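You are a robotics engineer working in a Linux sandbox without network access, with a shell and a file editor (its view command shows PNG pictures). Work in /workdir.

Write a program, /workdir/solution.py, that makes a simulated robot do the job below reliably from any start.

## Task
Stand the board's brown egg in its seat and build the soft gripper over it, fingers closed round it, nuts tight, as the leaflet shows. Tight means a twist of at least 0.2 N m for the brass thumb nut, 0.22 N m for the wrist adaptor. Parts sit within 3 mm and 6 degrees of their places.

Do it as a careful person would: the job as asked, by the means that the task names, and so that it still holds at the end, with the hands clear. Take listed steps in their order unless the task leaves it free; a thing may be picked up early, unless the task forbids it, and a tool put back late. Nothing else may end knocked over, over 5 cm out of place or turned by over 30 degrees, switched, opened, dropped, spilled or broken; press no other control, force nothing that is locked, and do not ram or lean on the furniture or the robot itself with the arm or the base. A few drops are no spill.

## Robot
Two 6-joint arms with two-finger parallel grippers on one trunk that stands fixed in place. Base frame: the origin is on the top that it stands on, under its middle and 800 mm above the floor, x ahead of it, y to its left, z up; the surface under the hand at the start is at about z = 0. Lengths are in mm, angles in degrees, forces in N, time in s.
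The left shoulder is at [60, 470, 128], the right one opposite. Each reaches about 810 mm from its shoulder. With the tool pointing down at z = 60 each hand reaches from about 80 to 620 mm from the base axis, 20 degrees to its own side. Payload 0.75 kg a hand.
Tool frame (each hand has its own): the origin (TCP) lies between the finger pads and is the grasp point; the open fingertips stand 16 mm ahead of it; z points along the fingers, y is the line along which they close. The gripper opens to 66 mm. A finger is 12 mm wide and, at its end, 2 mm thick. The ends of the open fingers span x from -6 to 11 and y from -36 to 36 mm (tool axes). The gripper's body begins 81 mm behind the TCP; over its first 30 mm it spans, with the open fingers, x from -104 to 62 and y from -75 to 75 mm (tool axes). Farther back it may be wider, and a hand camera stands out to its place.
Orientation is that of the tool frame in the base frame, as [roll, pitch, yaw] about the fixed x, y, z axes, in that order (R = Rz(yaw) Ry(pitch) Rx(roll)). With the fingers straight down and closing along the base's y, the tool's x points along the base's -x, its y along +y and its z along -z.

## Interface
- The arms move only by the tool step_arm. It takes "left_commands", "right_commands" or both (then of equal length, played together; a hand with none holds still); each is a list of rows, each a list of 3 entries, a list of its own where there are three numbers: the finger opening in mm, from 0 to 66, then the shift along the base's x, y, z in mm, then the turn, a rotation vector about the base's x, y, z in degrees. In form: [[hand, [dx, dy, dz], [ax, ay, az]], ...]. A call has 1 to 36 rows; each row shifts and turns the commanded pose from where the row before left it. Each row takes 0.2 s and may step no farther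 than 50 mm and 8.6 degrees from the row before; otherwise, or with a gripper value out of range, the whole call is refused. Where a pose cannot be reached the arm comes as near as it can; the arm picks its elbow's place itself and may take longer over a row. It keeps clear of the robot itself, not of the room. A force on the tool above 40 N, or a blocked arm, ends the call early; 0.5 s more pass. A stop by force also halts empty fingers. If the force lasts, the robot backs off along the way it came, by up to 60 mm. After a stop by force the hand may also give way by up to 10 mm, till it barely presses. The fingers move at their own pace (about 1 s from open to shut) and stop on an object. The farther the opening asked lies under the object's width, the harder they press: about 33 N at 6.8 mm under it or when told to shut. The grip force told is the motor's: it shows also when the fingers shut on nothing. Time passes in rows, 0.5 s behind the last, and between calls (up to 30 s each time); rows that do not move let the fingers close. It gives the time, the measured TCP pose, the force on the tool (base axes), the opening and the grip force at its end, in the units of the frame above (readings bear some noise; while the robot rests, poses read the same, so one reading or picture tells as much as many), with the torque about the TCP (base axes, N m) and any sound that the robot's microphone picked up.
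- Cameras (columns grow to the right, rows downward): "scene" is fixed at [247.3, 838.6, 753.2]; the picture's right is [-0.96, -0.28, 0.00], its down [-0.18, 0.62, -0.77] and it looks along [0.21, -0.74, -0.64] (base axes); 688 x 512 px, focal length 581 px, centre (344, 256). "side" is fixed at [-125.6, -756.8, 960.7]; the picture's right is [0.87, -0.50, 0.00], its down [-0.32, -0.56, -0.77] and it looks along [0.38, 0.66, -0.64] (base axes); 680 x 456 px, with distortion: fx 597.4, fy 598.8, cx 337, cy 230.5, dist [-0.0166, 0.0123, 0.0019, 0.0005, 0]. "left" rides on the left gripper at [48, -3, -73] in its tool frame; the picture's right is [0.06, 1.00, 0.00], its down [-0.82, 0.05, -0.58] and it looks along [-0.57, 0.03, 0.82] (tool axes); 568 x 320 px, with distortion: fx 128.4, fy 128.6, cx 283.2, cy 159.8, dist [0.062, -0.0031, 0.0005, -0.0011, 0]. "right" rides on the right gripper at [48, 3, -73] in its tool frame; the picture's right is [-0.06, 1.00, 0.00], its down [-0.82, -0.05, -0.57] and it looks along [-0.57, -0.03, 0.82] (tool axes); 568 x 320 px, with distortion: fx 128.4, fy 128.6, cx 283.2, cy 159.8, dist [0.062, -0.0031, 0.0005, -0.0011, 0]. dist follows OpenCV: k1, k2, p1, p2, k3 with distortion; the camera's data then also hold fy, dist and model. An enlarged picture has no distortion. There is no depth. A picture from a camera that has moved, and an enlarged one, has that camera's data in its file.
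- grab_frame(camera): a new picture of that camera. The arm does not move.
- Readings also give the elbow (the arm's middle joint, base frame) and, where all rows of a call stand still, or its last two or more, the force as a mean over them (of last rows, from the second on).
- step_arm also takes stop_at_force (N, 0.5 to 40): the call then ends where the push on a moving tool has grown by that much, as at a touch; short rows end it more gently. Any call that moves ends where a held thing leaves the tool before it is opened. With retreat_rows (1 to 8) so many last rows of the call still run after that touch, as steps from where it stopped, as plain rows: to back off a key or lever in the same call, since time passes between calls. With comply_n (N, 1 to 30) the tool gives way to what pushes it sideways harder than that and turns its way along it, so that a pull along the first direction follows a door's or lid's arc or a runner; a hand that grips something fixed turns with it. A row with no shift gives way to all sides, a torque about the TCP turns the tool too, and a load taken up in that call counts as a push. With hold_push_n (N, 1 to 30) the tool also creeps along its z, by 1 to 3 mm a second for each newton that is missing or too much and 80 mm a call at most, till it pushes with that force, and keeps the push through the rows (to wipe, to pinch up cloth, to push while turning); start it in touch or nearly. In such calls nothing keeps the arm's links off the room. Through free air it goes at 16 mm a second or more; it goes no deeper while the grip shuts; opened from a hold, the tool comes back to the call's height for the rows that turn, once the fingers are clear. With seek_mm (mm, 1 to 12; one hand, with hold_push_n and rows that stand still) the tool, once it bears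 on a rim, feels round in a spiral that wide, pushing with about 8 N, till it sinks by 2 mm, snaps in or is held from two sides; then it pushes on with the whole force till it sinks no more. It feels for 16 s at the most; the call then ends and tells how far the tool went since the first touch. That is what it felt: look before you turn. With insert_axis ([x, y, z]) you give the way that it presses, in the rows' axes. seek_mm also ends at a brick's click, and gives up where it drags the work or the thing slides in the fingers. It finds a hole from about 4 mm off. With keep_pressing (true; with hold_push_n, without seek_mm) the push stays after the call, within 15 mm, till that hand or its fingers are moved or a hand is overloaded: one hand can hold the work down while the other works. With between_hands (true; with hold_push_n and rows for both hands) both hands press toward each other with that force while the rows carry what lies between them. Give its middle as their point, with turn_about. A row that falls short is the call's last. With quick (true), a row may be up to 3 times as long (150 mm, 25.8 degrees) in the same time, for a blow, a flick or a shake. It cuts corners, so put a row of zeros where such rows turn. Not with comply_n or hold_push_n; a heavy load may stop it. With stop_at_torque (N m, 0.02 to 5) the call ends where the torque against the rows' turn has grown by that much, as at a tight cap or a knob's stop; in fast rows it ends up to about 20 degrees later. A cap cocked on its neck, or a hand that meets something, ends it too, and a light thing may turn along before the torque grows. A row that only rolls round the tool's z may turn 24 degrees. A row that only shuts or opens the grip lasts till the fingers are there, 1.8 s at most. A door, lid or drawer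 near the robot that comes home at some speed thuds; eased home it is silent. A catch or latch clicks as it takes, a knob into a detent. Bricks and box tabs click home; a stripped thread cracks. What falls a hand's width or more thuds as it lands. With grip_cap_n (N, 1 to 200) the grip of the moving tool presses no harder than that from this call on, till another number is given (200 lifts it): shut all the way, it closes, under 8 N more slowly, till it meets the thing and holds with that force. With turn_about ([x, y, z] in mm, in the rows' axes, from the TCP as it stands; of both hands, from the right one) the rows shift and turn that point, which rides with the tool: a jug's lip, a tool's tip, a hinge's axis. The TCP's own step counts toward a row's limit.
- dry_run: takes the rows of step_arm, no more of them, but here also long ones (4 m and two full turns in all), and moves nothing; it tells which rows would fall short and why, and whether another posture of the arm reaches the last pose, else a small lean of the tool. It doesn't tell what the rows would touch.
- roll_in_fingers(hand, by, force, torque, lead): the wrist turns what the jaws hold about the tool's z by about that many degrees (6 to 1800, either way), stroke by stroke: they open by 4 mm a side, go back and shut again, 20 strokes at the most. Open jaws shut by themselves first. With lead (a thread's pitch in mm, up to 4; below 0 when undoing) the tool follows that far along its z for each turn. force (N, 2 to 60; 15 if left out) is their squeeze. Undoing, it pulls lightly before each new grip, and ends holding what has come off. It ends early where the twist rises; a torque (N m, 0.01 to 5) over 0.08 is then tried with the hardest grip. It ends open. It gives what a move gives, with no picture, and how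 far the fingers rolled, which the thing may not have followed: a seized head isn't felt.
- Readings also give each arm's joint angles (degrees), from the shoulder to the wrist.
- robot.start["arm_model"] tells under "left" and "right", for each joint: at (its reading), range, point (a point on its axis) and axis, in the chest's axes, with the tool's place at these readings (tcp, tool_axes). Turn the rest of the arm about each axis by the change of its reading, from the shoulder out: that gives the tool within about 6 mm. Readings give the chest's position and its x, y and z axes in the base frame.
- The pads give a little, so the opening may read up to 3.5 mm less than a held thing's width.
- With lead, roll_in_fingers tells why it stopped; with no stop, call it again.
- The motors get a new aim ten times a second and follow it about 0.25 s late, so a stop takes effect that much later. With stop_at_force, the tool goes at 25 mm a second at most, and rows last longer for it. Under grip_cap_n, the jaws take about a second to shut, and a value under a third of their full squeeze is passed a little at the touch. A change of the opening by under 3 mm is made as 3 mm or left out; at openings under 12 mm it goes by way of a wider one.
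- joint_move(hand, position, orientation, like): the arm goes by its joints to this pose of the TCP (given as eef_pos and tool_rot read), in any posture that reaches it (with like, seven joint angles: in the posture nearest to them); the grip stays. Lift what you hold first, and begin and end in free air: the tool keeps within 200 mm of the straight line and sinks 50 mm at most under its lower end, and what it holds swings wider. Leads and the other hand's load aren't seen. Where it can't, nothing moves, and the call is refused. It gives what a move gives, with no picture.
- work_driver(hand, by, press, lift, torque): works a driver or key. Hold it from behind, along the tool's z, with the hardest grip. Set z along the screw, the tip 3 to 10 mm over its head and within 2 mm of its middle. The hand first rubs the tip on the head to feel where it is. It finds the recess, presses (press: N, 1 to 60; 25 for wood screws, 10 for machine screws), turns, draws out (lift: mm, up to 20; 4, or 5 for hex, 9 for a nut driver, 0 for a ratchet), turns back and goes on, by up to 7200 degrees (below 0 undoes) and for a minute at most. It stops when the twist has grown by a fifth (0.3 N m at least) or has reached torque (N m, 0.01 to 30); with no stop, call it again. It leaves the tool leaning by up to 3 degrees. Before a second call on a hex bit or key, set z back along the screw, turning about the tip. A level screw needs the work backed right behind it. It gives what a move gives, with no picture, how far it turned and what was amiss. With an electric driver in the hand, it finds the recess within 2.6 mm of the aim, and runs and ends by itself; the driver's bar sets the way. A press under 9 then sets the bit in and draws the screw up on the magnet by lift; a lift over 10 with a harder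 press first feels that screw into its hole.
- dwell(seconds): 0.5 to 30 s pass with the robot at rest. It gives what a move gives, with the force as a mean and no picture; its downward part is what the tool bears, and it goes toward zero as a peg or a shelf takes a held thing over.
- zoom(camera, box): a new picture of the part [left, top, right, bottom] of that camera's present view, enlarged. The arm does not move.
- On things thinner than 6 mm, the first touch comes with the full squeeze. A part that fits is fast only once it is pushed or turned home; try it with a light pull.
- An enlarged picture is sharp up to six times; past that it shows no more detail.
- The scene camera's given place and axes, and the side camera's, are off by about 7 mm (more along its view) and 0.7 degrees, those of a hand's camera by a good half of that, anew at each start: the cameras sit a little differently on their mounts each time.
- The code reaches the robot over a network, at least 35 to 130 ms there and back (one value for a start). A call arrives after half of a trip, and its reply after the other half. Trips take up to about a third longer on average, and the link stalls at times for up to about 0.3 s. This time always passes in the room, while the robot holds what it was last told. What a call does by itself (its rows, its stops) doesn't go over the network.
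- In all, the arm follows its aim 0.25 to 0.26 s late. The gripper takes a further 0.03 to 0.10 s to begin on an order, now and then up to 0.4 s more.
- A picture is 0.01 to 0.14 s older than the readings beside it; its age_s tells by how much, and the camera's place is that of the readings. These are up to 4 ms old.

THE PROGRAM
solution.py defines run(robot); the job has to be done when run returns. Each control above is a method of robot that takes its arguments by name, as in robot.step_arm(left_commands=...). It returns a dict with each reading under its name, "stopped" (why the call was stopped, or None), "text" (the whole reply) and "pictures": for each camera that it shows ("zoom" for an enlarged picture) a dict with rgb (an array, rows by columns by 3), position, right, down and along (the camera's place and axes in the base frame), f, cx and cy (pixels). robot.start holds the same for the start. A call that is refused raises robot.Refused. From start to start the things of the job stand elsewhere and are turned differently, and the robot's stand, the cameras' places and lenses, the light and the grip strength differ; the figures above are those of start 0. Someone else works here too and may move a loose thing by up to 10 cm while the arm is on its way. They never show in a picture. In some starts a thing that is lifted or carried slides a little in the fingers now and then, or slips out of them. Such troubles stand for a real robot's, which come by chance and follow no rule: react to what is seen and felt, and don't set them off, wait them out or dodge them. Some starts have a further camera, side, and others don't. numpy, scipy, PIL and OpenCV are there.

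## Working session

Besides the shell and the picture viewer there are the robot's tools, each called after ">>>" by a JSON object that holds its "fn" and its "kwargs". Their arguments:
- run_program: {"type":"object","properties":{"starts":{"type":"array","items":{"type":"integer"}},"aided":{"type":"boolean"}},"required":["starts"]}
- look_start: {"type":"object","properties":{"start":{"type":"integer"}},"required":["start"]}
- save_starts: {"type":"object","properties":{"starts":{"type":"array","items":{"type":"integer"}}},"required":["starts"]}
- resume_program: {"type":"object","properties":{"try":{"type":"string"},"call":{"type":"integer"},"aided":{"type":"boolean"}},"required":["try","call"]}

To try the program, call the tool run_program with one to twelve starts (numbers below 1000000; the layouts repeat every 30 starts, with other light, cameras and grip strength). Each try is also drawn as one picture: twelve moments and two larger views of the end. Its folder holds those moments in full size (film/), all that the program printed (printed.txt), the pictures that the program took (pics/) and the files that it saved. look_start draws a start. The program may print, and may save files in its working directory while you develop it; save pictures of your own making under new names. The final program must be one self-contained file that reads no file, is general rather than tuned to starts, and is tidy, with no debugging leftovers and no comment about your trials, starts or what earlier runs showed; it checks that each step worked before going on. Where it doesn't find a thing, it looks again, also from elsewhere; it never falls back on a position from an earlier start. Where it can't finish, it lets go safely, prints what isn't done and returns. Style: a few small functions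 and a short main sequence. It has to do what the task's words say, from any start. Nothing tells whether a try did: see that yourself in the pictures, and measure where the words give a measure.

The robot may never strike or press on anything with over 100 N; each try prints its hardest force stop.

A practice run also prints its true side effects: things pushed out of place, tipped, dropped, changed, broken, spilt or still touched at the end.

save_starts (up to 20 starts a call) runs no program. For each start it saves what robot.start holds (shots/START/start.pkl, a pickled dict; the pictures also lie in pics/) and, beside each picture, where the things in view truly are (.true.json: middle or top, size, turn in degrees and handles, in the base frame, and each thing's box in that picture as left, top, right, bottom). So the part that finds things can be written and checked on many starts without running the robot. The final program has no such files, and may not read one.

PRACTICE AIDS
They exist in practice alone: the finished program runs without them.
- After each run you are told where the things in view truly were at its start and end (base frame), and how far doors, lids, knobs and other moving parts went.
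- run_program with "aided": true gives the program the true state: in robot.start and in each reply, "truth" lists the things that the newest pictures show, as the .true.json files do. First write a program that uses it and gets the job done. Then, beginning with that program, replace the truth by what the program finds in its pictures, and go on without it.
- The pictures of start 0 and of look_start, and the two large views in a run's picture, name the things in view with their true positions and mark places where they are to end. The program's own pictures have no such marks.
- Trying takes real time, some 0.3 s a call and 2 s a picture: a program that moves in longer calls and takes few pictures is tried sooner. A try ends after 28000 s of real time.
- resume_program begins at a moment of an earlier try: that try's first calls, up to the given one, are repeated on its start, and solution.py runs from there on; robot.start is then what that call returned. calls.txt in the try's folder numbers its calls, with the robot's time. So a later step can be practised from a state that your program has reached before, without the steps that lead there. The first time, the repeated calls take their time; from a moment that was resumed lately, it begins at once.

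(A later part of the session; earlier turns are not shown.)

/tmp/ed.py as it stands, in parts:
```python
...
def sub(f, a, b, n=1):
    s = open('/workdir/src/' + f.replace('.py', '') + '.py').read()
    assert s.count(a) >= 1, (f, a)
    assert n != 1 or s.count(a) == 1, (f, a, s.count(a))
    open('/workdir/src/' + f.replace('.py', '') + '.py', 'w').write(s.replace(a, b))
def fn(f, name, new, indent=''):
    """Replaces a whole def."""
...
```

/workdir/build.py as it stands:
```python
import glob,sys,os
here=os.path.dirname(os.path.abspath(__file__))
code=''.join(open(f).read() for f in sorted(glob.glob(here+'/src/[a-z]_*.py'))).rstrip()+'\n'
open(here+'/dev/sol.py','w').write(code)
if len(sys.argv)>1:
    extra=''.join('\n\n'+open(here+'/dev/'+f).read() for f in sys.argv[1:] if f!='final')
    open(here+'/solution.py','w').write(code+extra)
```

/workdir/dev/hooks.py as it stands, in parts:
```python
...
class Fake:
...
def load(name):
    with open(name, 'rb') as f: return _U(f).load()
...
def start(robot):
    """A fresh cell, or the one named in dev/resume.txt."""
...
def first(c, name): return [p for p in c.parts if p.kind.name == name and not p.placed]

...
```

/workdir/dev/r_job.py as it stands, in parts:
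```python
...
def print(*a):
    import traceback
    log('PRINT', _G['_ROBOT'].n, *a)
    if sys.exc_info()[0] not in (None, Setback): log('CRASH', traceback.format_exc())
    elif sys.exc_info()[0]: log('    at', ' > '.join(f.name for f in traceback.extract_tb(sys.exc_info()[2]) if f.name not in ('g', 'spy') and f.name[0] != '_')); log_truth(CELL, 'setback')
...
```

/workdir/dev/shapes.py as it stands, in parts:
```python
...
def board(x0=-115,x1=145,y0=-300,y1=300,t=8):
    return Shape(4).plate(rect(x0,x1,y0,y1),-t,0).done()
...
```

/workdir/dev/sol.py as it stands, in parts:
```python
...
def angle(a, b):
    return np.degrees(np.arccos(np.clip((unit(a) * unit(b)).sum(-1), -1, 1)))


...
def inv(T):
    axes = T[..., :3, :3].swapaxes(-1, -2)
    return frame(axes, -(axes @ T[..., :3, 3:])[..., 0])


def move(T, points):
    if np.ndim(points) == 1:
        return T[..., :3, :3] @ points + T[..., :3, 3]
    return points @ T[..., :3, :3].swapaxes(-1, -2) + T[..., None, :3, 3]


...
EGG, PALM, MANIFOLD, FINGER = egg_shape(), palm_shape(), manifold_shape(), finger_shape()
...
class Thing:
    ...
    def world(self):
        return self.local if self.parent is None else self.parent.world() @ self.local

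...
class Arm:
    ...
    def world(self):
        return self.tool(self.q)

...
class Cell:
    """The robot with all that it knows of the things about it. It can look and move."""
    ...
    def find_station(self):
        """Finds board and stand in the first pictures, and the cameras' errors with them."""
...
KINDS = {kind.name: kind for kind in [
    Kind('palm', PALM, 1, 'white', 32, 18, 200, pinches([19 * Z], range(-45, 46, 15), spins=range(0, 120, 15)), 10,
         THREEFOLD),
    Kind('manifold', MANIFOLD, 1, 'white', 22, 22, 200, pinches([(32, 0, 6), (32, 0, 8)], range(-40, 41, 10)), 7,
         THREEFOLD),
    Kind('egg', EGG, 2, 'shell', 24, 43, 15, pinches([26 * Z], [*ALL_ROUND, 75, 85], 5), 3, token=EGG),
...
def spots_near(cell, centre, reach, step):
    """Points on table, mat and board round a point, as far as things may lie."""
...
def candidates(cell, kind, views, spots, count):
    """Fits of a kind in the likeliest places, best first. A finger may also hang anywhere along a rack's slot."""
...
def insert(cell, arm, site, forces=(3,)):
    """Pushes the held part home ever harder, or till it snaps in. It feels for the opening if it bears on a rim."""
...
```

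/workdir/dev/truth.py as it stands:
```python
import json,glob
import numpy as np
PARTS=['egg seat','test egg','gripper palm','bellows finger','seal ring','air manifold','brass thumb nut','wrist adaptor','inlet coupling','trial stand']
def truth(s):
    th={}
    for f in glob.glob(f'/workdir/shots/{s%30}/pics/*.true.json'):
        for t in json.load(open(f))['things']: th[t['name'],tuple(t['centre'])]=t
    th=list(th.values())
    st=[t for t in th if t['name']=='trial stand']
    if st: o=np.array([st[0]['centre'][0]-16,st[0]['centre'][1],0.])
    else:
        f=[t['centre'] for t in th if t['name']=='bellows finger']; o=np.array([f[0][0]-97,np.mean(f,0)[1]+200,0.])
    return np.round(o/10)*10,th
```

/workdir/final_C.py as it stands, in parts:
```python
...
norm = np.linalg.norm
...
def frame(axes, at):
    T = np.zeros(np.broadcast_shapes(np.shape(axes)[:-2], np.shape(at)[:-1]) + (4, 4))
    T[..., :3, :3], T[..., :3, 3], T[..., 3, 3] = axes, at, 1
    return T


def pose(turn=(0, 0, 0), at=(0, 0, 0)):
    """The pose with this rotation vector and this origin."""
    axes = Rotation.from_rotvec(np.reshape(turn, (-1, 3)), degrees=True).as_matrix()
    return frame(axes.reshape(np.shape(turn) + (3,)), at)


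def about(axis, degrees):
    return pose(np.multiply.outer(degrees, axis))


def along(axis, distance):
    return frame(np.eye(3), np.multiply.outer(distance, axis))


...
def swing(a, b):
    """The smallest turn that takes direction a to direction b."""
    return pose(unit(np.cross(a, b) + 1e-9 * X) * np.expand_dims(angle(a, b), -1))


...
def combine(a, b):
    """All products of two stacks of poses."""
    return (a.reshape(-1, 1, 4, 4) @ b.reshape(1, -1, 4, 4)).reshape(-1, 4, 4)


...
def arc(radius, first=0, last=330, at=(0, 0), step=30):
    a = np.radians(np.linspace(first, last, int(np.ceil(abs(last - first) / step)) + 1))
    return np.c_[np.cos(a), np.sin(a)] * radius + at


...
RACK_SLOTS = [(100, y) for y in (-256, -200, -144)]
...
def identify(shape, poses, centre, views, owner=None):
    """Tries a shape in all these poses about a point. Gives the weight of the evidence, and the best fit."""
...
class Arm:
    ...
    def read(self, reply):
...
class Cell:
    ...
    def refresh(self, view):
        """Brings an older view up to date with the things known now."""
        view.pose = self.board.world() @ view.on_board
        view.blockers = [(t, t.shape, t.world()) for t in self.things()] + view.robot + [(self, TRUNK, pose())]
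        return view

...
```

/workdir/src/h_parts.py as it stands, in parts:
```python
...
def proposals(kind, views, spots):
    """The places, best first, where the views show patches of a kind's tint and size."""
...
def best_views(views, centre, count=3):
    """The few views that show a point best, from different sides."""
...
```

```bash
cd /workdir; ls; wc -l src/*; cat dev/mock.py | head -60
```

```text
build.py
dev
final_C.py
lay.py
pics
runs
sheet.py
shots
solution.py
src
src_0
src_1
src_10
src_11
src_12
src_2
src_3
src_4
src_5
src_6
src_7
src_8
src_9
start0
   135 src/a_geometry.py
   250 src/b_shapes.py
   263 src/c_vision.py
    89 src/d_belief.py
   276 src/e_arm.py
    97 src/f_space.py
   294 src/g_cell.py
   242 src/h_parts.py
   704 src/i_handling.py
   195 src/j_job.py
  2545 total
"""python3 mock.py START : runs /workdir/solution.py's logic against a perfect robot, with vision stubbed."""
import sys, os, pickle, json
st = int(sys.argv[1]); os.makedirs('/tmp/mock%d' % st, exist_ok=True); os.chdir('/tmp/mock%d' % st)
if os.path.exists('log.txt'): os.remove('log.txt')
sys.path.insert(0, '/workdir/dev')
exec(open('/workdir/solution.py').read())
from truth import truth
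class Mock:
    class Refused(Exception): pass
    def __init__(s):
        s.start = pickle.load(open('/workdir/shots/%d/start.pkl' % (st % 30), 'rb')); s.r = {k: v for k, v in s.start.items() if k != 'pictures'}; s.turned = 0; s.cmd = {}
    def sag(s, arm, q):
        _, fore, tool = links(arm.shoulder, arm.side, q + .01 * np.eye(7, 6, -1)); h = .05 * fore[..., 2, 3] + .145 * move(tool, -96 * Z)[..., 2]
        return (h[1:] - h[0]) / .01 / STIFFNESS
    def step_arm(s, **k):
        name = 'left' if 'left_commands' in k else 'right'; rows = k[name + '_commands']; arm = [a for a in CELL.arms if a.name == name][0]
        assert 1 <= len(rows) <= 36; json.dumps(k)
        lim = 3 if k.get('quick') else 1
        T = s.cmd.setdefault(name, links(arm.shoulder, arm.side, arm.q + s.sag(arm, arm.q))[2]); r = s.r = dict(s.r, stopped=None, text='')
        for o, d, a in rows:
            assert 0 <= o <= 66 and norm(d) <= 50 * lim and norm(a) <= 8.6 * lim, (o, d, a)
            T[:3, 3] += d; T[:3, :3] = pose(a)[:3, :3] @ T[:3, :3]
            if 'stop_at_torque' in k: s.turned += norm(a)
        r['time'] += .2 * len(rows) + .6; r[name + '_wrist_torque'] = [0, 0, .4 * (s.turned > 2200)]; r[name + '_wrist_force'] = [0, 0, 0]
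        if 'stop_at_torque' in k and s.turned > 2200: r['stopped'] = 'torque'
        if 'hold_push_n' in k and arm.load is not None:
            ax = np.array(k['insert_axis']); T[:3, 3] += ax * ((GOAL - arm.load.world())[:3, 3] @ ax - 6 * (arm.load.kind.name in ('nut', 'adaptor'))); s.turned = 0
        q = joint_angles(arm.shoulder, arm.side, T); P = links(arm.shoulder, arm.side, q - s.sag(arm, q))[2]
        if o < 1:
            near = arm.load or min(CELL.parts, key=lambda p: norm(p.centre() - move(arm.world(), PINCH))); o = near.kind.girth(inv(near.world()) @ arm.world()) - 1
        r[name + '_grip_width'] = o; r[name + '_eef_pos'] = P[:3, 3]; r[name + '_tool_rot'] = Rotation.from_matrix(P[:3, :3]).as_euler('xyz', degrees=True)
        return r
    def joint_move(s, hand, position, orientation, like):
        s.cmd.pop(hand, None); s.r = dict(s.r, time=s.r['time'] + 2); s.r[hand + '_eef_pos'] = np.array(position) - 10 * Z; s.r[hand + '_tool_rot'] = orientation; return s.r
    def dwell(s, **k): s.r = dict(s.r, time=s.r["time"] + k["seconds"]); return s.r
    def zoom(s, **k): s.r = dict(s.r, time=s.r['time'] + .3); return s.r
def snap(s, camera, centre=None, radius=None):
    if centre is not None: camera.box(centre, radius)
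    s.robot.zoom(); import copy
    return s.stamp(copy.copy(camera.first), camera)
Cell.snap = snap; Cell.observe = lambda *a, **k: True; endwise = lambda *a: 99; Cell.sample_board = lambda *a: None
FRICTION = FRICTION * 1e-3; _drag = Arm.drag; Arm.drag = lambda s, q, a: _drag(s, q, a) * (1e3 if np.ndim(q) > 1 else 1)
NAMES = {'egg seat': 'seat', 'test egg': 'egg', 'gripper palm': 'palm', 'seal ring': 'ring', 'air manifold': 'manifold', 'brass thumb nut': 'nut', 'wrist adaptor': 'adaptor', 'inlet coupling': 'coupling'}
o, things = truth(st)
def find_station(s):
    s.board.local = pose(at=o + 23 * Z)
    for t in (s.board, s.stand, s.mat, s.station): s.belief.reset(t, spread(1, 1, 1, .1, .1, .1))
Cell.find_station = find_station
def true_pose(kind, t):
    return about(Z, t['yaw'])[:3, :3], t
def true_pose(kind, t):
    tilt = t.get('tilt', 0)
    R = about(Z, t['yaw']) @ about(Y, tilt)
    pts = kind.shape.points
    return pose(at=np.array(t['centre'], float)) @ R @ pose(at=-(pts.min(0) + pts.max(0)) / 2)
def search(cell, views, spots):
    if len(cell.parts) > 3: return
    for t in things:
        if t['name'] in NAMES:
            kind = KINDS[NAMES[t['name']]]; Part(cell, kind, true_pose(kind, t))
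```

```bash
cd /workdir; diff -r src_12 src
```

```text
diff -r src_12/c_vision.py src/c_vision.py
107a108,112
>     def agreement(self, points, tangents):
>         """How well each set of edge points, with these tangents, lies on the picture's coarse edges."""
>         pixels = self.pixel(points)
>         return self.support(pixels, (self.pixel(points + tangents) - pixels)[..., ::-1] * (1, -1), 3).mean(-1)
> 
diff -r src_12/f_space.py src/f_space.py
7a8
> WIDE_BERTH = Shape().block(rect(-32, 23, -25, 25), -115, 47).done()
diff -r src_12/g_cell.py src/g_cell.py
124,125c124,131
<         """Like clearance, with the other arm as well, and with the height over the loose things beside it."""
<         near, low = self.clearance(arm, bodies=self.other(arm).bodies()), Obstacles([(CEILING, self.mat.world())])
---
>         """Like clearance, with the other arm as well, and with the height over the loose things beside it.
> 
>         A load keeps well away from the fingers in the rack, which a light touch would unhook.
>         """
>         hanging = [part for part in self.parts if part.shape is FINGER and not part.placed and part is not arm.load]
>         berths = [(WIDE_BERTH, part.world()) for part in hanging if arm.load is not None]
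>         near = self.clearance(arm, bodies=self.other(arm).bodies() + berths)
>         low = Obstacles([(CEILING, self.mat.world())])
215,220c221,223
<             points, tangents = places + move(turn, edges[:, :3]), move(turn, edges[:, 3:6])
<             votes.append(0)
<             for view in [camera.first for camera in self.fixed]:
<                 pixels = view.pixel(points)
<                 across = (view.pixel(points + tangents) - pixels)[..., ::-1] * (1, -1)
<                 votes[-1] += cv2.dilate(view.support(pixels, across, 3).mean(-1), np.ones((5, 5)))
---
>             points, tangents = move(turn, edges[:, :3]), move(turn, edges[:, 3:6])
>             maps = [[camera.first.agreement(row + points, tangents) for row in places] for camera in self.fixed]
>             votes.append(sum(cv2.dilate(np.array(scores), np.ones((5, 5))) for scores in maps))
diff -r src_12/h_parts.py src/h_parts.py
7c7,8
< HANGING = along(X, np.arange(-30, 11, 10)) @ pose(at=-FINGER.middle)
---
> UNHOOKED = combine(swing(Z, np.r_[[Z], np.c_[arc(.35, 0, 288, step=72), np.ones(5)]]), about(Z, np.arange(0, 360, 24)))
> HANGING = np.r_[along(X, np.arange(-30, 11, 10)), combine(along(X, [-32, -10]), UNHOOKED)] @ pose(at=-FINGER.middle)
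```

```bash
cd /workdir; export OMP_NUM_THREADS=1; cp -r src src_13; python3 build.py hooks.py r_job.py; cd dev; (time timeout 500 python3 mock.py 0 > /tmp/m0.txt 2>&1) & (time timeout 500 python3 mock.py 13 > /tmp/m13.txt 2>&1); wait; for s in 0 13; do grep -c FIT /tmp/mock$s/log.txt; grep -E "PRINT|CRASH" /tmp/mock$s/log.txt; tail -3 /tmp/m$s.txt; done
```

```text
15
15
real	0m34.168s
user	0m33.287s
sys	0m0.308s

real	0m47.433s
user	0m46.805s
sys	0m0.495s
```

```bash
cd /workdir; cat src/h_parts.py; cat /tmp/t3.py
```

```text
# ------------------------------------------------------------------------------------------- loose parts

PINCH = np.array([4.1, 0, 15.25])
ANY_WAY = swing(Z, directions(48))
FACE_UP = combine(swing(Z, np.r_[[Z], np.c_[arc(.4, 0, 288, step=72), np.ones(5)]]), about(Z, np.arange(0, 120, 12)))
FALLEN = combine(combine(about(Z, np.arange(0, 360, 15)), about(Y, [75, 90, 105])), about(Z, [0, 90, 180, 270]))
UNHOOKED = combine(swing(Z, np.r_[[Z], np.c_[arc(.35, 0, 288, step=72), np.ones(5)]]), about(Z, np.arange(0, 360, 24)))
HANGING = np.r_[along(X, np.arange(-30, 11, 10)), combine(along(X, [-32, -10]), UNHOOKED)] @ pose(at=-FINGER.middle)
ASKEW = combine(about(Z, np.arange(0, 360, 7.5)), about(X, [0, -8, 8, -16, 16, -25, 25]))
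ROUND, THREEFOLD, ALL_ROUND = about(Z, np.arange(0, 360, 15)), about(Z, [0, 120, 240]), np.arange(-180, 180, 10)


def pinches(points, leans, depth=4, spins=(0,), cost=0):
    """Tool poses that close along y on these points, leaning from straight above, each with a cost."""
    tools, costs = [], []
    for rank, point in enumerate(points):
        for lean in leans:
            past = depth * max(abs(np.sin(np.radians(lean))), .25)
            tools.append(about(Z, spins) @ pose((0, 180 - lean, 0), point) @ pose(at=past * Z - PINCH))
            costs += [cost + .6 * rank] * len(spins)
    return [(np.vstack(tools), np.array(costs))]


def face_pinches(height):
    """Tool poses that close on the two ends of a round part, whose middle is at this height."""
    (tools, costs), = pinches(np.outer((0, 4, -4), X), [0], spins=(0, 180), cost=2)
    return [(along(Z, height) @ about(X, 90) @ tools, costs)]


def finger_pinches():
    """A finger is best held by its head, so that the hand's camera sees that from the side. The barb may do."""
    (tools, costs), = pinches([7 * Z, 10 * Z], range(-70, 71, 10), spins=(0, 90, 180, 270))
    costs = costs + (3 - angle((tools @ GAZE)[:, :3, 3], Z) / 15).clip(0)
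    return [(tools, costs)] + pinches([27 * Z], range(-50, 51, 10), spins=range(0, 360, 15), cost=12)


class Kind:
    """What parts of one kind look like, and how they can be held.

    They are spotted as patches of a tint. A token is what tells their two ends apart. A part that is less than
    caught mm from its place stays there when it is let go.
    """

    def __init__(self, name, shape, count, tint, patch, width, squeeze, grips, caught, symmetry=ROUND, poses=None,
                 token=None, soft=False):
        self.name, self.shape, self.count, self.tint, self.patch = name, shape, count, tint, patch
        self.width, self.squeeze, self.caught, self.symmetry = width, squeeze, caught, symmetry
        self.token, self.soft, self.round, self.gape, self.ajar = token, soft, len(symmetry) > 3, width + 11, width + 5
        self.grips, self.costs = map(np.concatenate, zip(*grips))
        self.waist, self.size = .46 * min(shape.points[:, 2].max(), 33), 30 if shape is FINGER else shape.radius
        self.poses = (ANY_WAY if self.round else FACE_UP) @ pose(at=-shape.middle) if poses is None else poses

    def doubt(self, shift, turn):
        return loose(self.shape.middle, shift, np.broadcast_to(turn, 3) * (1, 1, not self.round))

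    def girth(self, grip):
        """The width on which a grip closes."""
        if self.shape is not FINGER:
            return self.width if abs(grip[2, 1]) < .7 else np.ptp(self.shape.points[:, 2])
        return 8 if move(grip, PINCH)[2] > 16 else abs(grip[:2, 1]) @ (21.4, 27)


KINDS = {kind.name: kind for kind in [
    Kind('palm', PALM, 1, 'white', 32, 18, 200, pinches([19 * Z], range(-45, 46, 15), spins=range(0, 120, 15)), 10,
         THREEFOLD),
    Kind('manifold', MANIFOLD, 1, 'white', 22, 22, 200, pinches([(32, 0, 6), (32, 0, 8)], range(-40, 41, 10)), 7,
         THREEFOLD),
    Kind('egg', EGG, 2, 'shell', 24, 43, 15, pinches([26 * Z], [*ALL_ROUND, 75, 85], 5), 3, token=EGG),
    Kind('seat', SEAT, 1, 'black', 19, 36, 10, pinches(np.outer((20, 23, 16), Z), [*ALL_ROUND, 65, 75]), 5,
         token=SEAT_FOOT, soft=True),
    Kind('adaptor', ADAPTOR, 1, 'metal', 21, 42, 22, pinches(np.outer((13, 22), Z), ALL_ROUND), 9.5),
    Kind('coupling', COUPLING, 1, 'blue', 9, 16, 200, pinches(np.outer((19, 21), Z), ALL_ROUND, 3.5), 7),
    Kind('nut', NUT, 3, 'brass', 12, 25.5, 32,
         pinches(np.outer((10, 11.5, 8.5), Z), ALL_ROUND, 3.5) + face_pinches(7.5), 9.5),
    Kind('ring', RING, 3, 'blue', 8, 16, 3, pinches(np.outer((5, 6.5, 7.5), Z), ALL_ROUND, 3) + face_pinches(5), 11,
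         np.r_[ROUND, ROUND @ pivot(5 * Z, about(X, 180))], soft=True),
    Kind('finger', FINGER, 3, 'brass', 8, 27, 200, finger_pinches(), 14, pose()[None], FALLEN @ along(Z, -25),
         soft=True)]}


class Part(Thing):
    def __init__(self, cell, kind, T):
        super().__init__(kind.shape, T)
        self.kind, self.site, self.sure, self.hops, self.rescues = kind, None, False, 0, 0
        self.placed = self.blocked = False
        self.lay(cell, T, kind.doubt(3, 5))

    def lay(self, cell, T, doubt):
        """Counts the part among those that lie loose, at this pose."""
        self.parent = cell.support(move(T, self.shape.middle))
        self.local = inv(self.parent.world()) @ T
        cell.parts.append(cell.belief.reset(self, doubt))

    def centre(self):
        return move(self.world(), self.shape.middle)

    def drift(self, scale):
        """A held part may slide or turn between the fingers. A fitted one has only a little play."""
        if not isinstance(self.parent, Arm):
            return self.kind.doubt(*scale * np.array((.1, .1) if self.placed else (.8, 1.5)))
        keep = np.diag([1, 1, 1, 1, 1, not self.kind.round]) * scale
        return keep @ loose(inv(self.local) @ pose(at=PINCH), (1.2, .2, 1.2), (2, 4, 2)) @ keep


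def spots_near(cell, centre, reach, step):
    """Points on table, mat and board round a point, as far as things may lie."""
    spots = grid(rect(-320, 320, -420, 420), step)
    on_board = within(BOARD_EDGE, move(inv(cell.board.world()) @ cell.mat.world(), spots))
    spots[:, 2] = np.select([on_board, within(MAT_EDGE, spots)], [0, -8], -23)
    spots = move(cell.mat.world(), spots)
    return spots[norm((spots - centre)[:, :2], axis=1) < reach]


def proposals(kind, views, spots):
    """The places, best first, where the views show patches of a kind's tint and size."""
    centres = spots + min(kind.patch, kind.shape.middle[2]) * Z
    shown = [view.shows(spots + 14 * Z) for view in views]
    scores = sum(seen * view.patches(kind.tint, centres, kind.patch) for view, seen in zip(views, shown))
    scores = scores / (np.sum(shown, 0) + .4)
    while scores.max() > .1:
        best = centres[scores.argmax()]
        yield best
        scores[norm(centres - best, axis=1) < 1.8 * kind.patch] = 0


def best_views(views, centre, count=3):
    """The few views that show a point best, from different sides."""
    probes, chosen = centre + 6 * directions(9), []
    views = [(view, view.shows(probes).mean()) for view in views]
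    for _ in range(count):
        worth = [seen * scale_of([view], centre) ** .5 * min([40] + [
            angle(view.pose[:3, 3] - centre, other.pose[:3, 3] - centre) for other in chosen]) for view, seen in views]
        if max(worth) > .1:
            chosen.append(views[np.argmax(worth)][0])
    return chosen


def candidates(cell, kind, views, spots, count):
    """Fits of a kind in the likeliest places, best first. A finger may also hang anywhere along a rack's slot."""
    views, found = [cell.refresh(view) for view in views], []
    places = [(centre, kind.poses) for centre in islice(proposals(kind, views, spots), count)]
    for slot in move(cell.board.world(), np.c_[RACK_SLOTS, [130] * 3]) if kind.shape is FINGER else []:
        free = all(norm(part.centre() - slot) > 30 for part in cell.parts)
        if free and norm((spots - slot)[:, :2], axis=1).min() < 20:
            places.append((slot, frame(cell.board.world()[:3, :3], 0 * Z) @ HANGING))
    for centre, poses in places:
        chosen = best_views(views, centre)
        if chosen:
            found.append(identify(kind.shape, poses, centre, chosen))
    return sorted(found, key=lambda item: -item[0])


def search(cell, views, spots):
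    """Adds the parts that are still unaccounted for, as far as these views show them."""
    for kind in KINDS.values():
        missing = kind.count - sum(part.kind is kind for part in cell.parts)
        if missing <= 0:
            continue
        refuted, found = [place for other, place in cell.refuted if other is kind], []
        for evidence, fit, _ in candidates(cell, kind, views, spots, missing + 3 + len(refuted[-3:])):
            centre = move(fit.pose, kind.shape.middle)
            found.append((evidence * .4 ** sum(norm(centre - place) < 12 for place in refuted), centre, fit.pose))
        for evidence, centre, T in sorted(found, key=lambda item: -item[0]):
            apart = all(norm(centre - part.centre()) > .6 * (kind.patch + part.kind.patch) for part in cell.parts)
            if missing and evidence > .8 and apart:
                Part(cell, kind, T)
                missing -= 1


def end_for_end(kind, T):
    return T @ pivot(kind.shape.middle, about(X, 180))


def endwise(part, views):
    """How much better the views agree with a part as it is believed to lie than with the same part end for end."""
    kind, total = part.kind, 0
    if kind.token is None:
        return np.inf
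    for view in views:
        for sign, T in ((1, part.world()), (-1, end_for_end(kind, part.world()))):
            T = refine(kind.shape, T, kind.doubt(2, 2), [view], part).pose
            fit = refine(kind.token, T, kind.doubt(.3, .3), [view], part, (1.5, 1))
            total += sign * (fit.score - .5) * fit.seen
    return total


def level(cell, part):
    """A round part that nearly stands on one of its ends does so exactly."""
    axis = part.local[:3, 2]
    if part.kind.round and abs(axis[2]) > .99 and part.centre()[2] < BOARD_TOP + part.shape.radius + 3:
        part.local = pivot(move(part.local, part.shape.middle), swing(axis, np.sign(axis[2]) * Z)) @ part.local
        cell.belief.reset(part, part.kind.doubt(1, .7))


def best_fit(cell, kind, views, centre, poses=()):
    """The best fit of a kind near a point, also in these likely poses, and how much it looks like that kind."""
    found = candidates(cell, kind, views, spots_near(cell, centre, 15 + kind.patch, 2), 2)
    found.append(identify(kind.shape, pose(at=-centre) @ poses if len(poses) else kind.poses, centre, views))
    return max(found, key=lambda item: item[0])[1:]


def is_coupling(cell, ring, views):
    """The coupling's collar looks like a ring. Tells whether that is what was fitted, and lets the two swap if so."""
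    kind, centre = KINDS['coupling'], move(ring.pose, RING.middle)
    fit, likeness = best_fit(cell, kind, views, centre)
    better = (fit.score - .5) * fit.seen ** .5 > (ring.score - .5) * ring.seen ** .5
    if not better or fit.score < .62 or likeness < .3 or norm(move(fit.pose, COUPLING.middle) - centre) > 14:
        return False
    for former in [part for part in cell.parts if part.kind is kind]:
        cell.parts.remove(former)
        Part(cell, KINDS['ring'], former.world() @ along(Z, 14.6))
    Part(cell, kind, fit.pose)
    return True


def recognise(cell, part, least=.52):
    """Looks at a loose part closely from two sides, or more if its ends look alike. Tells whether it is there."""
    kind, T, centre, views = part.kind, part.world(), part.centre(), []
    for _ in range(2):
        views.append(cell.examine(centre, kind.size + 18, views, [part]))
    cell.parts.remove(part)
    fit, likeness = best_fit(cell, kind, views, centre, np.array([T, end_for_end(kind, T)]))
    if kind.shape is RING and (is_coupling(cell, fit, views) or fit.score < .64) or fit.score < least or likeness < .3:
        return False
    part.lay(cell, fit.pose, kind.doubt(1.5, 2.5))
    while len(views) < 5 and abs(endwise(part, views)) < 8:
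        views.append(cell.examine(centre, kind.size + 18, views, [part]))
    if endwise(part, views) < 0:
        part.local = end_for_end(kind, part.local)
    cell.observe(part, views[-1])
    level(cell, part)
    part.sure = True
    return True


def confirm(cell, part):
    """Makes sure of a loose part. If it isn't there, that place is noted."""
    if not recognise(cell, part):
        cell.refuted.append((part.kind, part.centre()))
        raise Setback(f'the {part.kind.name} is not where it was seen')


import sys, glob, re, json, pickle, resource, time; sys.path.insert(0,'/workdir/dev')
from sol import *
exec(open('hooks.py').read())
from pic import files
def peak(t): print(t, resource.getrusage(resource.RUSAGE_SELF).ru_maxrss//1024, 'MB cpu %.1f'%time.process_time())
folder='061_start1020'; F=files(folder)
def raw(f):
    p=json.load(open(f[:-3]+'json')); p['rgb']=cv2.imread(f)[...,::-1].copy(); return p
st=pickle.load(open('/workdir/shots/0/start.pkl','rb'))
mounts={n: inv(Arm(Fake(st),n).reading)@View(st['pictures'][n]).told for n in ('left','right')}
for n in list(st['pictures']):
    f='/workdir/runs/%s/pics/000_%s.png'%(folder,n)
    if os.path.exists(f): st['pictures'][n]=raw(f)
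    else: del st['pictures'][n]
class Replay(Fake):
    n=0
    def grab_frame(s,camera): return {'pictures':{camera:raw(F[s.n])}}
    def zoom(s,camera,box): return {'pictures':{'zoom':raw(F[s.n])}}
r=Replay(st); c=Cell(r); CELL=c
for a in c.arms:
    a.camera.local=mounts[a.name]; a.camera.mounts=[mounts[a.name]]; a.q=joint_angles(a.shoulder,a.side,a.camera.first.told@inv(mounts[a.name]))
c.find_station(); print(twist(c.board.local)); peak('station')
def look(n):
    name=F[n].split('_')[-1][:-4]; arm=[a for a in c.arms if a.name==name][0]; c.other(arm).q=PARKED; arm.travel=100; arm.width=38
    r.n=n; c.bearings(c.snap(arm.camera)); r.n=n+1; return c.snap(arm.camera, np.array([300,0,0.]), 50)
whole=[n for n in F if F[n].endswith(('left.png','right.png'))]
for a in c.arms: a.width=66
for n in whole[:10]:
    name=F[n].split('_')[-1][:-4]; arm=[a for a in c.arms if a.name==name][0]; arm.travel=100; r.n=n; c.bearings(c.snap(arm.camera))
c.belief.adopt(c.mat,None); c.begun=True
r.n=1028; c.observe(c.board,c.snap(c.fixed[0]),.62,MOVED); print(twist(c.board.local))
save((c,None),'/tmp/c1020.pkl')
kind=KINDS['finger']; slot=move(c.board.world(),np.array([100,-144,130.]))
def show(tag,views,found):
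    for e,f,l in found[:3]:
        T=inv(c.board.world())@f.pose; print(tag,'evidence %.1f score %.2f like %.2f'%(e,f.score,l),move(T,FINGER.middle),'tilt %.0f yaw %.0f'%(angle(T[:3,2],Z),np.degrees(np.arctan2(T[1,0],T[0,0]))))
    cv2.imwrite('/workdir/pics/%s.png'%tag,np.hstack([overlay(v,[(FINGER,found[0][1].pose,None)]) for v in views[:3]])[...,::-1])
views=[look(1035),look(1038)]; t=time.process_time()
show('confirm',views,candidates(c,kind,views,spots_near(c,slot,23,2),2)); print('cpu',time.process_time()-t); peak('conf')
views=[look(n) for n in whole if 1053<n<1065]; t=time.process_time()
show('survey',best_views(views,slot),candidates(c,kind,views,spots_near(c,slot,130,4),5)); print('cpu',time.process_time()-t); peak('survey')
```

```bash
cd /workdir; export OMP_NUM_THREADS=1; python3 build.py final; cd dev; cat sol.py | head -30; cat > /tmp/t4.py <<'E'
import sys, pickle, resource, time; sys.path.insert(0,'/workdir/dev')
from sol import *
from truth import truth
def peak(t): print(t, resource.getrusage(resource.RUSAGE_SELF).ru_maxrss//1024, 'MB cpu %.1f'%time.process_time())
for s in map(int, sys.argv[1:]):
    st=pickle.load(open('/workdir/shots/%d/start.pkl'%s,'rb'))
    c=Cell(Fake(st)); c.find_station(); peak('station')
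    kind=KINDS['finger']; views=[cam.first for cam in c.fixed]+[a.camera.first for a in c.arms]
    spots=spots_near(c,c.mat.world()[:3,3],900,4)
    for e,f,l in candidates(c,kind,views,spots,5)[:4]:
        T=inv(c.board.world())@f.pose; print('evidence %.1f score %.2f like %.2f'%(e,f.score,l),move(T,FINGER.middle).round(),'tilt %.0f'%angle(T[:3,2],Z))
    peak('cand')
E
python3 /tmp/t4.py 0 13
```

```text
"""Builds the soft gripper on its trial stand, round the board's egg.

Every thing is a small model of edges and convex solids. The models are fitted to the edges in the camera
pictures, and one Kalman filter keeps the places of the things together with the errors of arms and cameras.
Lengths are in mm, angles in degrees, and poses are 4 x 4 matrices, often stacked.
"""
from collections import namedtuple
from contextlib import suppress
from functools import lru_cache, partial
from itertools import islice, product

import cv2
import numpy as np
from scipy.sparse.csgraph import dijkstra
from scipy.spatial import ConvexHull
from scipy.spatial.transform import Rotation

cv2.setNumThreads(1)
X, Y, Z = np.eye(3)
norm = np.linalg.norm


class Setback(Exception):
    """A step did not work out. It may be tried again."""


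# ---------------------------------------------------------------------------------------------- geometry

def unit(v):
    return v / np.maximum(norm(v, axis=-1, keepdims=True), 1e-12)Traceback (most recent call last):
  File "/tmp/t4.py", line 7, in <module>
    c=Cell(Fake(st)); c.find_station(); peak('station')
           ^^^^
NameError: name 'Fake' is not defined. Did you mean: 'False'?
```

```bash
cd /workdir/dev; export OMP_NUM_THREADS=1; sed -i "s|^from truth import truth|exec(open('hooks.py').read())|" /tmp/t4.py; python3 /tmp/t4.py 0 13; grep -n "def shows" -A14 /workdir/src/c_vision.py; grep -n "def refresh" -A14 /workdir/src/g_cell.py;  grep -n "def stamp" -A20 /workdir/src/g_cell.py
```

```text
station 131 MB cpu 8.7
evidence 4.0 score 0.81 like 0.64 [  99. -144.  130.] tilt 2
evidence 3.8 score 0.81 like 0.68 [  99. -200.  130.] tilt 3
evidence 3.4 score 0.76 like 0.75 [  99. -256.  133.] tilt 4
evidence 0.4 score 0.74 like 0.02 [-63. 181.   4.] tilt 107
cand 180 MB cpu 31.4
station 196 MB cpu 38.9
evidence 3.3 score 0.77 like 0.71 [  99. -200.  130.] tilt 2
evidence 2.5 score 0.77 like 0.59 [ 101. -148.  127.] tilt 10
evidence 1.8 score 0.69 like 0.57 [ 100. -255.  116.] tilt 22
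evidence 0.5 score 0.75 like 0.05 [-81.  10.  -8.] tilt 68
cand 256 MB cpu 62.1
64:    def shows(self, points, owner=None):
65-        """Which of the points are in the picture, and not hidden."""
66-        seen = self.inside(self.pixel(points)) & (move(inv(self.pose), points)[:, 2] > 15)
67-        for other, body, place in self.blockers:
68-            if other is not owner:
69-                seen[seen] = ~body.hides(move(inv(place), points[seen]), move(inv(place), self.pose[:3, 3]))
70-        return seen
71-
72-    def peaks(self, marks, reach):
73-        """Offsets and strengths of the four best picture edges across each mark."""
74-        steps = np.arange(-reach - 1, reach + 1.01, .5)
75-        grid = marks.pixels[:, None] + steps[:, None] * marks.across[:, None]
76-        sideways = marks.across[:, None, ::-1] * (-1.5, 1.5)
77-        profile = sum(cv2.remap(self.image, (grid + k * sideways).astype(np.float32), None, cv2.INTER_LINEAR,
78-                                borderMode=cv2.BORDER_REPLICATE) for k in (-1, 0, 1)) / 3
70:    def refresh(self, view):
71-        """Brings an older view up to date with the things known now."""
72-        view.pose = self.board.world() @ view.on_board
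73-        view.blockers = [(t, t.shape, t.world()) for t in self.things()] + view.robot + [(self, TRUNK, pose())]
74-        return view
75-
76-    def snap(self, camera, centre=None, radius=None):
77-        """A new picture: the whole of it, or a ball enlarged."""
78-        if centre is None:
79-            view = View(self.robot.grab_frame(camera=camera.name)['pictures'][camera.name])
80-        else:
81-            view = View(self.robot.zoom(camera=camera.name, box=camera.box(centre, radius))['pictures']['zoom'])
82-        arm = camera.parent
83-        if arm is not None:
84-            camera.mounts.append(inv(arm.reading) @ view.told)
62:    def stamp(self, view, camera):
63-        """Gives a view the present beliefs about its camera and about what may block it."""
64-        view.camera, view.pose = camera, camera.world()
65-        view.robot = [(arm.jaws, *body) for arm in self.arms
66-                      for body in arm.bodies()[:1 if arm is camera.parent else None]]
67-        view.on_board = inv(self.board.world()) @ view.pose
68-        return self.refresh(view)
69-
70-    def refresh(self, view):
71-        """Brings an older view up to date with the things known now."""
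72-        view.pose = self.board.world() @ view.on_board
73-        view.blockers = [(t, t.shape, t.world()) for t in self.things()] + view.robot + [(self, TRUNK, pose())]
74-        return view
75-
76-    def snap(self, camera, centre=None, radius=None):
77-        """A new picture: the whole of it, or a ball enlarged."""
78-        if centre is None:
79-            view = View(self.robot.grab_frame(camera=camera.name)['pictures'][camera.name])
80-        else:
81-            view = View(self.robot.zoom(camera=camera.name, box=camera.box(centre, radius))['pictures']['zoom'])
82-        arm = camera.parent
```

```bash
cd /workdir; grep -n "def identify" -A24 src/c_vision.py; sed -n 76,110p src/g_cell.py; grep -n "def bodies" -A14 src/e_arm.py
```

```text
233:def identify(shape, poses, centre, views, owner=None):
234-    """Tries a shape in all these poses about a point. Gives the weight of the evidence, and the best fit."""
235-    guesses = []
236-    for T in pose(at=centre) @ poses:
237-        info, pull, total = .02 * np.eye(3), np.zeros(3), 0
238-        for view in views:
239-            marks, axes = view.marks(shape, T, owner, blocked=False), view.pose[:3, :2]
240-            if len(marks.weights) > 5:
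241-                scale = view.focal[0] / norm(view.pose[:3, 3] - centre)
242-                shift, score = view.slide(marks, int(min(5 + shape.radius / 6, 19) * scale) + 1)
243-                info, pull = info + axes @ axes.T, pull + axes @ shift / scale
244-                total += score * marks.weights.sum() ** .5
245-        guesses.append((total, pose(at=np.linalg.solve(info, pull)) @ T))
246-    found = []
247-    for _, T in sorted(guesses, key=lambda guess: -guess[0])[:6]:
248-        widths = [w for w in (8, 6, 4) if w < (1.2 + shape.radius / 12) * scale_of(views, centre)] + [2.5, 1.5, 1]
249-        fit = refine(shape, T, loose(shape.middle, 4, 15), views, owner, widths, slack=1.5)
250-        likeness = np.mean([view.likeness(shape, fit.pose) for view in views])
251-        found.append(((fit.score + .5 * likeness - .7) * fit.seen ** .5, fit, likeness))
252-    return max(found, key=lambda item: item[0])
253-
254-
255-def scale_of(views, point):
256-    """The pixels to a millimetre at a point."""
257-    return np.mean([view.focal[0] / norm(view.pose[:3, 3] - point) for view in views])
    def snap(self, camera, centre=None, radius=None):
        """A new picture: the whole of it, or a ball enlarged."""
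        if centre is None:
            view = View(self.robot.grab_frame(camera=camera.name)['pictures'][camera.name])
        else:
            view = View(self.robot.zoom(camera=camera.name, box=camera.box(centre, radius))['pictures']['zoom'])
        arm = camera.parent
        if arm is not None:
            camera.mounts.append(inv(arm.reading) @ view.told)
            mount = camera.mounts[0] @ untwist(np.median(twist(inv(camera.mounts[0]) @ camera.mounts), 0))
            arm.q = joint_angles(arm.shoulder, arm.side, view.told @ inv(mount))
            kept, play = np.exp(-arm.travel / 25), slice(arm.span.stop - 6, arm.span.stop)
            arm.errors[12:], arm.travel = arm.errors[12:] * kept, 0
            self.belief.cov[play] *= kept
            self.belief.cov[:, play] *= kept
            self.belief.cov[play, play] += spread(PLAY) * (1 - kept ** 2)
        return self.stamp(view, camera)

    def observe(self, thing, view, least=.5, pushes=(0,)):
        """Looks for a thing where it is believed to be, then as if it had had ever larger pushes, and learns from it.

        Tells whether it was there, or None if the view hardly shows that place.
        """
        camera, before = self.stamp(view, view.camera).camera, self.belief.cov.copy()
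        if thing.shape is STATION:
            view.blockers = view.blockers[3:]
        seen = view.marks(thing.shape, thing.world(), thing).weights.sum()
        for k, push in enumerate(push for push in pushes if seen > np.clip(5 * push, 8, 100)):
            self.belief.jolt(thing, push)
            doubt = self.belief.doubt(thing, camera)
            fit = track(thing.shape, thing.world(), doubt, view, thing)
            odd = surprise(fit, doubt)
            if fit.score - odd / 300 > least + .03 * k and odd < 40 and fit.seen > max(8, seen / 2):
                self.belief.learn(thing, camera, fit)
                self.stamp(view, camera)
123:    def bodies(self):
124-        upper, fore, tool = self.frames(self.q)
125-        return [(jaws_shape(round(self.width)), tool), (HAND, tool), (LINK, fore), (LINK, upper)]
126-
127-    def spheres(self, q, opening=None, laden=True):
128-        """Centres and radii of spheres that cover the arm and its load at each of the joint angles q."""
129-        _, fore, tool = self.frames(q)
130-        hand = hand_spheres(round(self.width if opening is None else opening))
131-        if laden and self.load is not None:
132-            hand = np.r_[hand, np.pad(move(self.load.local, self.load.shape.points), ((0, 0), (0, 1)))]
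133-        centres = np.concatenate([move(tool, hand[:, :3]), move(fore, np.outer(range(0, 300, 50), Z))], -2)
134-        return centres, np.r_[hand[:, 3], [42] * 6]
135-
136-    def play(self, steps, rest=0, **options):
137-        """Runs rows of shift and turn, and then some still rows. Tells why they were stopped, if at all."""
```

```bash
cd /workdir; export OMP_NUM_THREADS=1; python3 - <<'E'
exec(open('/tmp/ed.py').read())
sub('h_parts.py','''UNHOOKED = combine(swing(Z, np.r_[[Z], np.c_[arc(.35, 0, 288, step=72), np.ones(5)]]), about(Z, np.arange(0, 360, 24)))
HANGING = np.r_[along(X, np.arange(-30, 11, 10)), combine(along(X, [-32, -10]), UNHOOKED)] @ pose(at=-FINGER.middle)
''','''HANGING = along(X, np.arange(-30, 11, 10)) @ pose(at=-FINGER.middle)
SWUNG = combine(swing(Z, np.r_[[Z], np.c_[arc(.35, 0, 288, step=72), np.ones(5)]]), about(Z, np.arange(0, 360, 24)))
UNHOOKED = combine(along(X, [-32, -10]), SWUNG) @ pose(at=-FINGER.middle)
''')
fn('h_parts.py','candidates','''def rack_fit(cell, views, slot):
    """The fit of a finger that hangs somewhere along a slot of the rack or, if that is clearly better, askew."""
    turn = frame(cell.board.world()[:3, :3], 0 * Z)
    straight = identify(FINGER, turn @ HANGING, slot, views)
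    askew = straight if straight[1].score > .68 else identify(FINGER, turn @ UNHOOKED, slot, views)
    return askew if askew[0] > straight[0] + .6 else straight


def candidates(cell, kind, views, spots, count):
    """Fits of a kind in the likeliest places, best first."""
    views, found = [cell.refresh(view) for view in views], []
    for centre in islice(proposals(kind, views, spots), count):
        if chosen := best_views(views, centre):
            found.append(identify(kind.shape, kind.poses, centre, chosen))
    for slot in move(cell.board.world(), np.c_[RACK_SLOTS, [130] * 3]) if kind.shape is FINGER else []:
        free = all(norm(part.centre() - slot) > 30 for part in cell.parts)
        if free and norm((spots - slot)[:, :2], axis=1).min() < 20 and (chosen := best_views(views, slot)):
            found.append(rack_fit(cell, chosen, slot))
    return sorted(found, key=lambda item: -item[0])
''',0)
E
grep -n ":=" src/*.py | head -5; python3 --version; python3 build.py final; diff final_C.py solution.py | head -120; cd dev
sed -i "s|^def look(n):|def look(n):\n    for a in c.arms: a.bodies=lambda: []|" /tmp/t3.py
(python3 /tmp/t4.py 13 > /tmp/o4.txt 2>&1 &) ; timeout 200 python3 /tmp/t3.py; cat /tmp/o4.txt
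```

```text
Python 3.13.15
492a493,497
>     def agreement(self, points, tangents):
>         """How well each set of edge points, with these tangents, lies on the picture's coarse edges."""
>         pixels = self.pixel(points)
>         return self.support(pixels, (self.pixel(points + tangents) - pixels)[..., ::-1] * (1, -1), 3).mean(-1)
> 
1015a1021
> WIDE_BERTH = Shape().block(rect(-32, 23, -25, 25), -115, 47).done()
1228,1229c1234,1241
<         """Like clearance, with the other arm as well, and with the height over the loose things beside it."""
<         near, low = self.clearance(arm, bodies=self.other(arm).bodies()), Obstacles([(CEILING, self.mat.world())])
---
>         """Like clearance, with the other arm as well, and with the height over the loose things beside it.
> 
>         A load keeps well away from the fingers in the rack, which a light touch would unhook.
>         """
>         hanging = [part for part in self.parts if part.shape is FINGER and not part.placed and part is not arm.load]
>         berths = [(WIDE_BERTH, part.world()) for part in hanging if arm.load is not None]
>         near = self.clearance(arm, bodies=self.other(arm).bodies() + berths)
>         low = Obstacles([(CEILING, self.mat.world())])
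1319,1324c1331,1333
<             points, tangents = places + move(turn, edges[:, :3]), move(turn, edges[:, 3:6])
<             votes.append(0)
<             for view in [camera.first for camera in self.fixed]:
<                 pixels = view.pixel(points)
<                 across = (view.pixel(points + tangents) - pixels)[..., ::-1] * (1, -1)
<                 votes[-1] += cv2.dilate(view.support(pixels, across, 3).mean(-1), np.ones((5, 5)))
---
>             points, tangents = move(turn, edges[:, :3]), move(turn, edges[:, 3:6])
>             maps = [[camera.first.agreement(row + points, tangents) for row in places] for camera in self.fixed]
>             votes.append(sum(cv2.dilate(np.array(scores), np.ones((5, 5))) for scores in maps))
1402a1412,1413
> SWUNG = combine(swing(Z, np.r_[[Z], np.c_[arc(.35, 0, 288, step=72), np.ones(5)]]), about(Z, np.arange(0, 360, 24)))
> UNHOOKED = combine(along(X, [-32, -10]), SWUNG) @ pose(at=-FINGER.middle)
[357.8  95.8  23.    0.   -0.   -0.1]
station 132 MB cpu 11.2
[358.8  96.2  23.    0.   -0.   -0.4]
Traceback (most recent call last):
  File "<stdin>", line 8, in <module>
  File "<string>", line 11, in fn
AssertionError: ('h_parts.py', 'candidates')
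Traceback (most recent call last):
  File "/tmp/t3.py", line 40, in <module>
    show('confirm',views,candidates(c,kind,views,spots_near(c,slot,23,2),2)); print('cpu',time.process_time()-t); peak('conf')
    ~~~~^^^^^^^^^^^^^^^^^^^^^^^^^^^^^^^^^^^^^^^^^^^^^^^^^^^^^^^^^^^^^^^^^^^^
  File "/tmp/t3.py", line 38, in show
    cv2.imwrite('/workdir/pics/%s.png'%tag,np.hstack([overlay(v,[(FINGER,found[0][1].pose,None)]) for v in views[:3]])[...,::-1])
                                                                         ~~~~~^^^
IndexError: list index out of range
```

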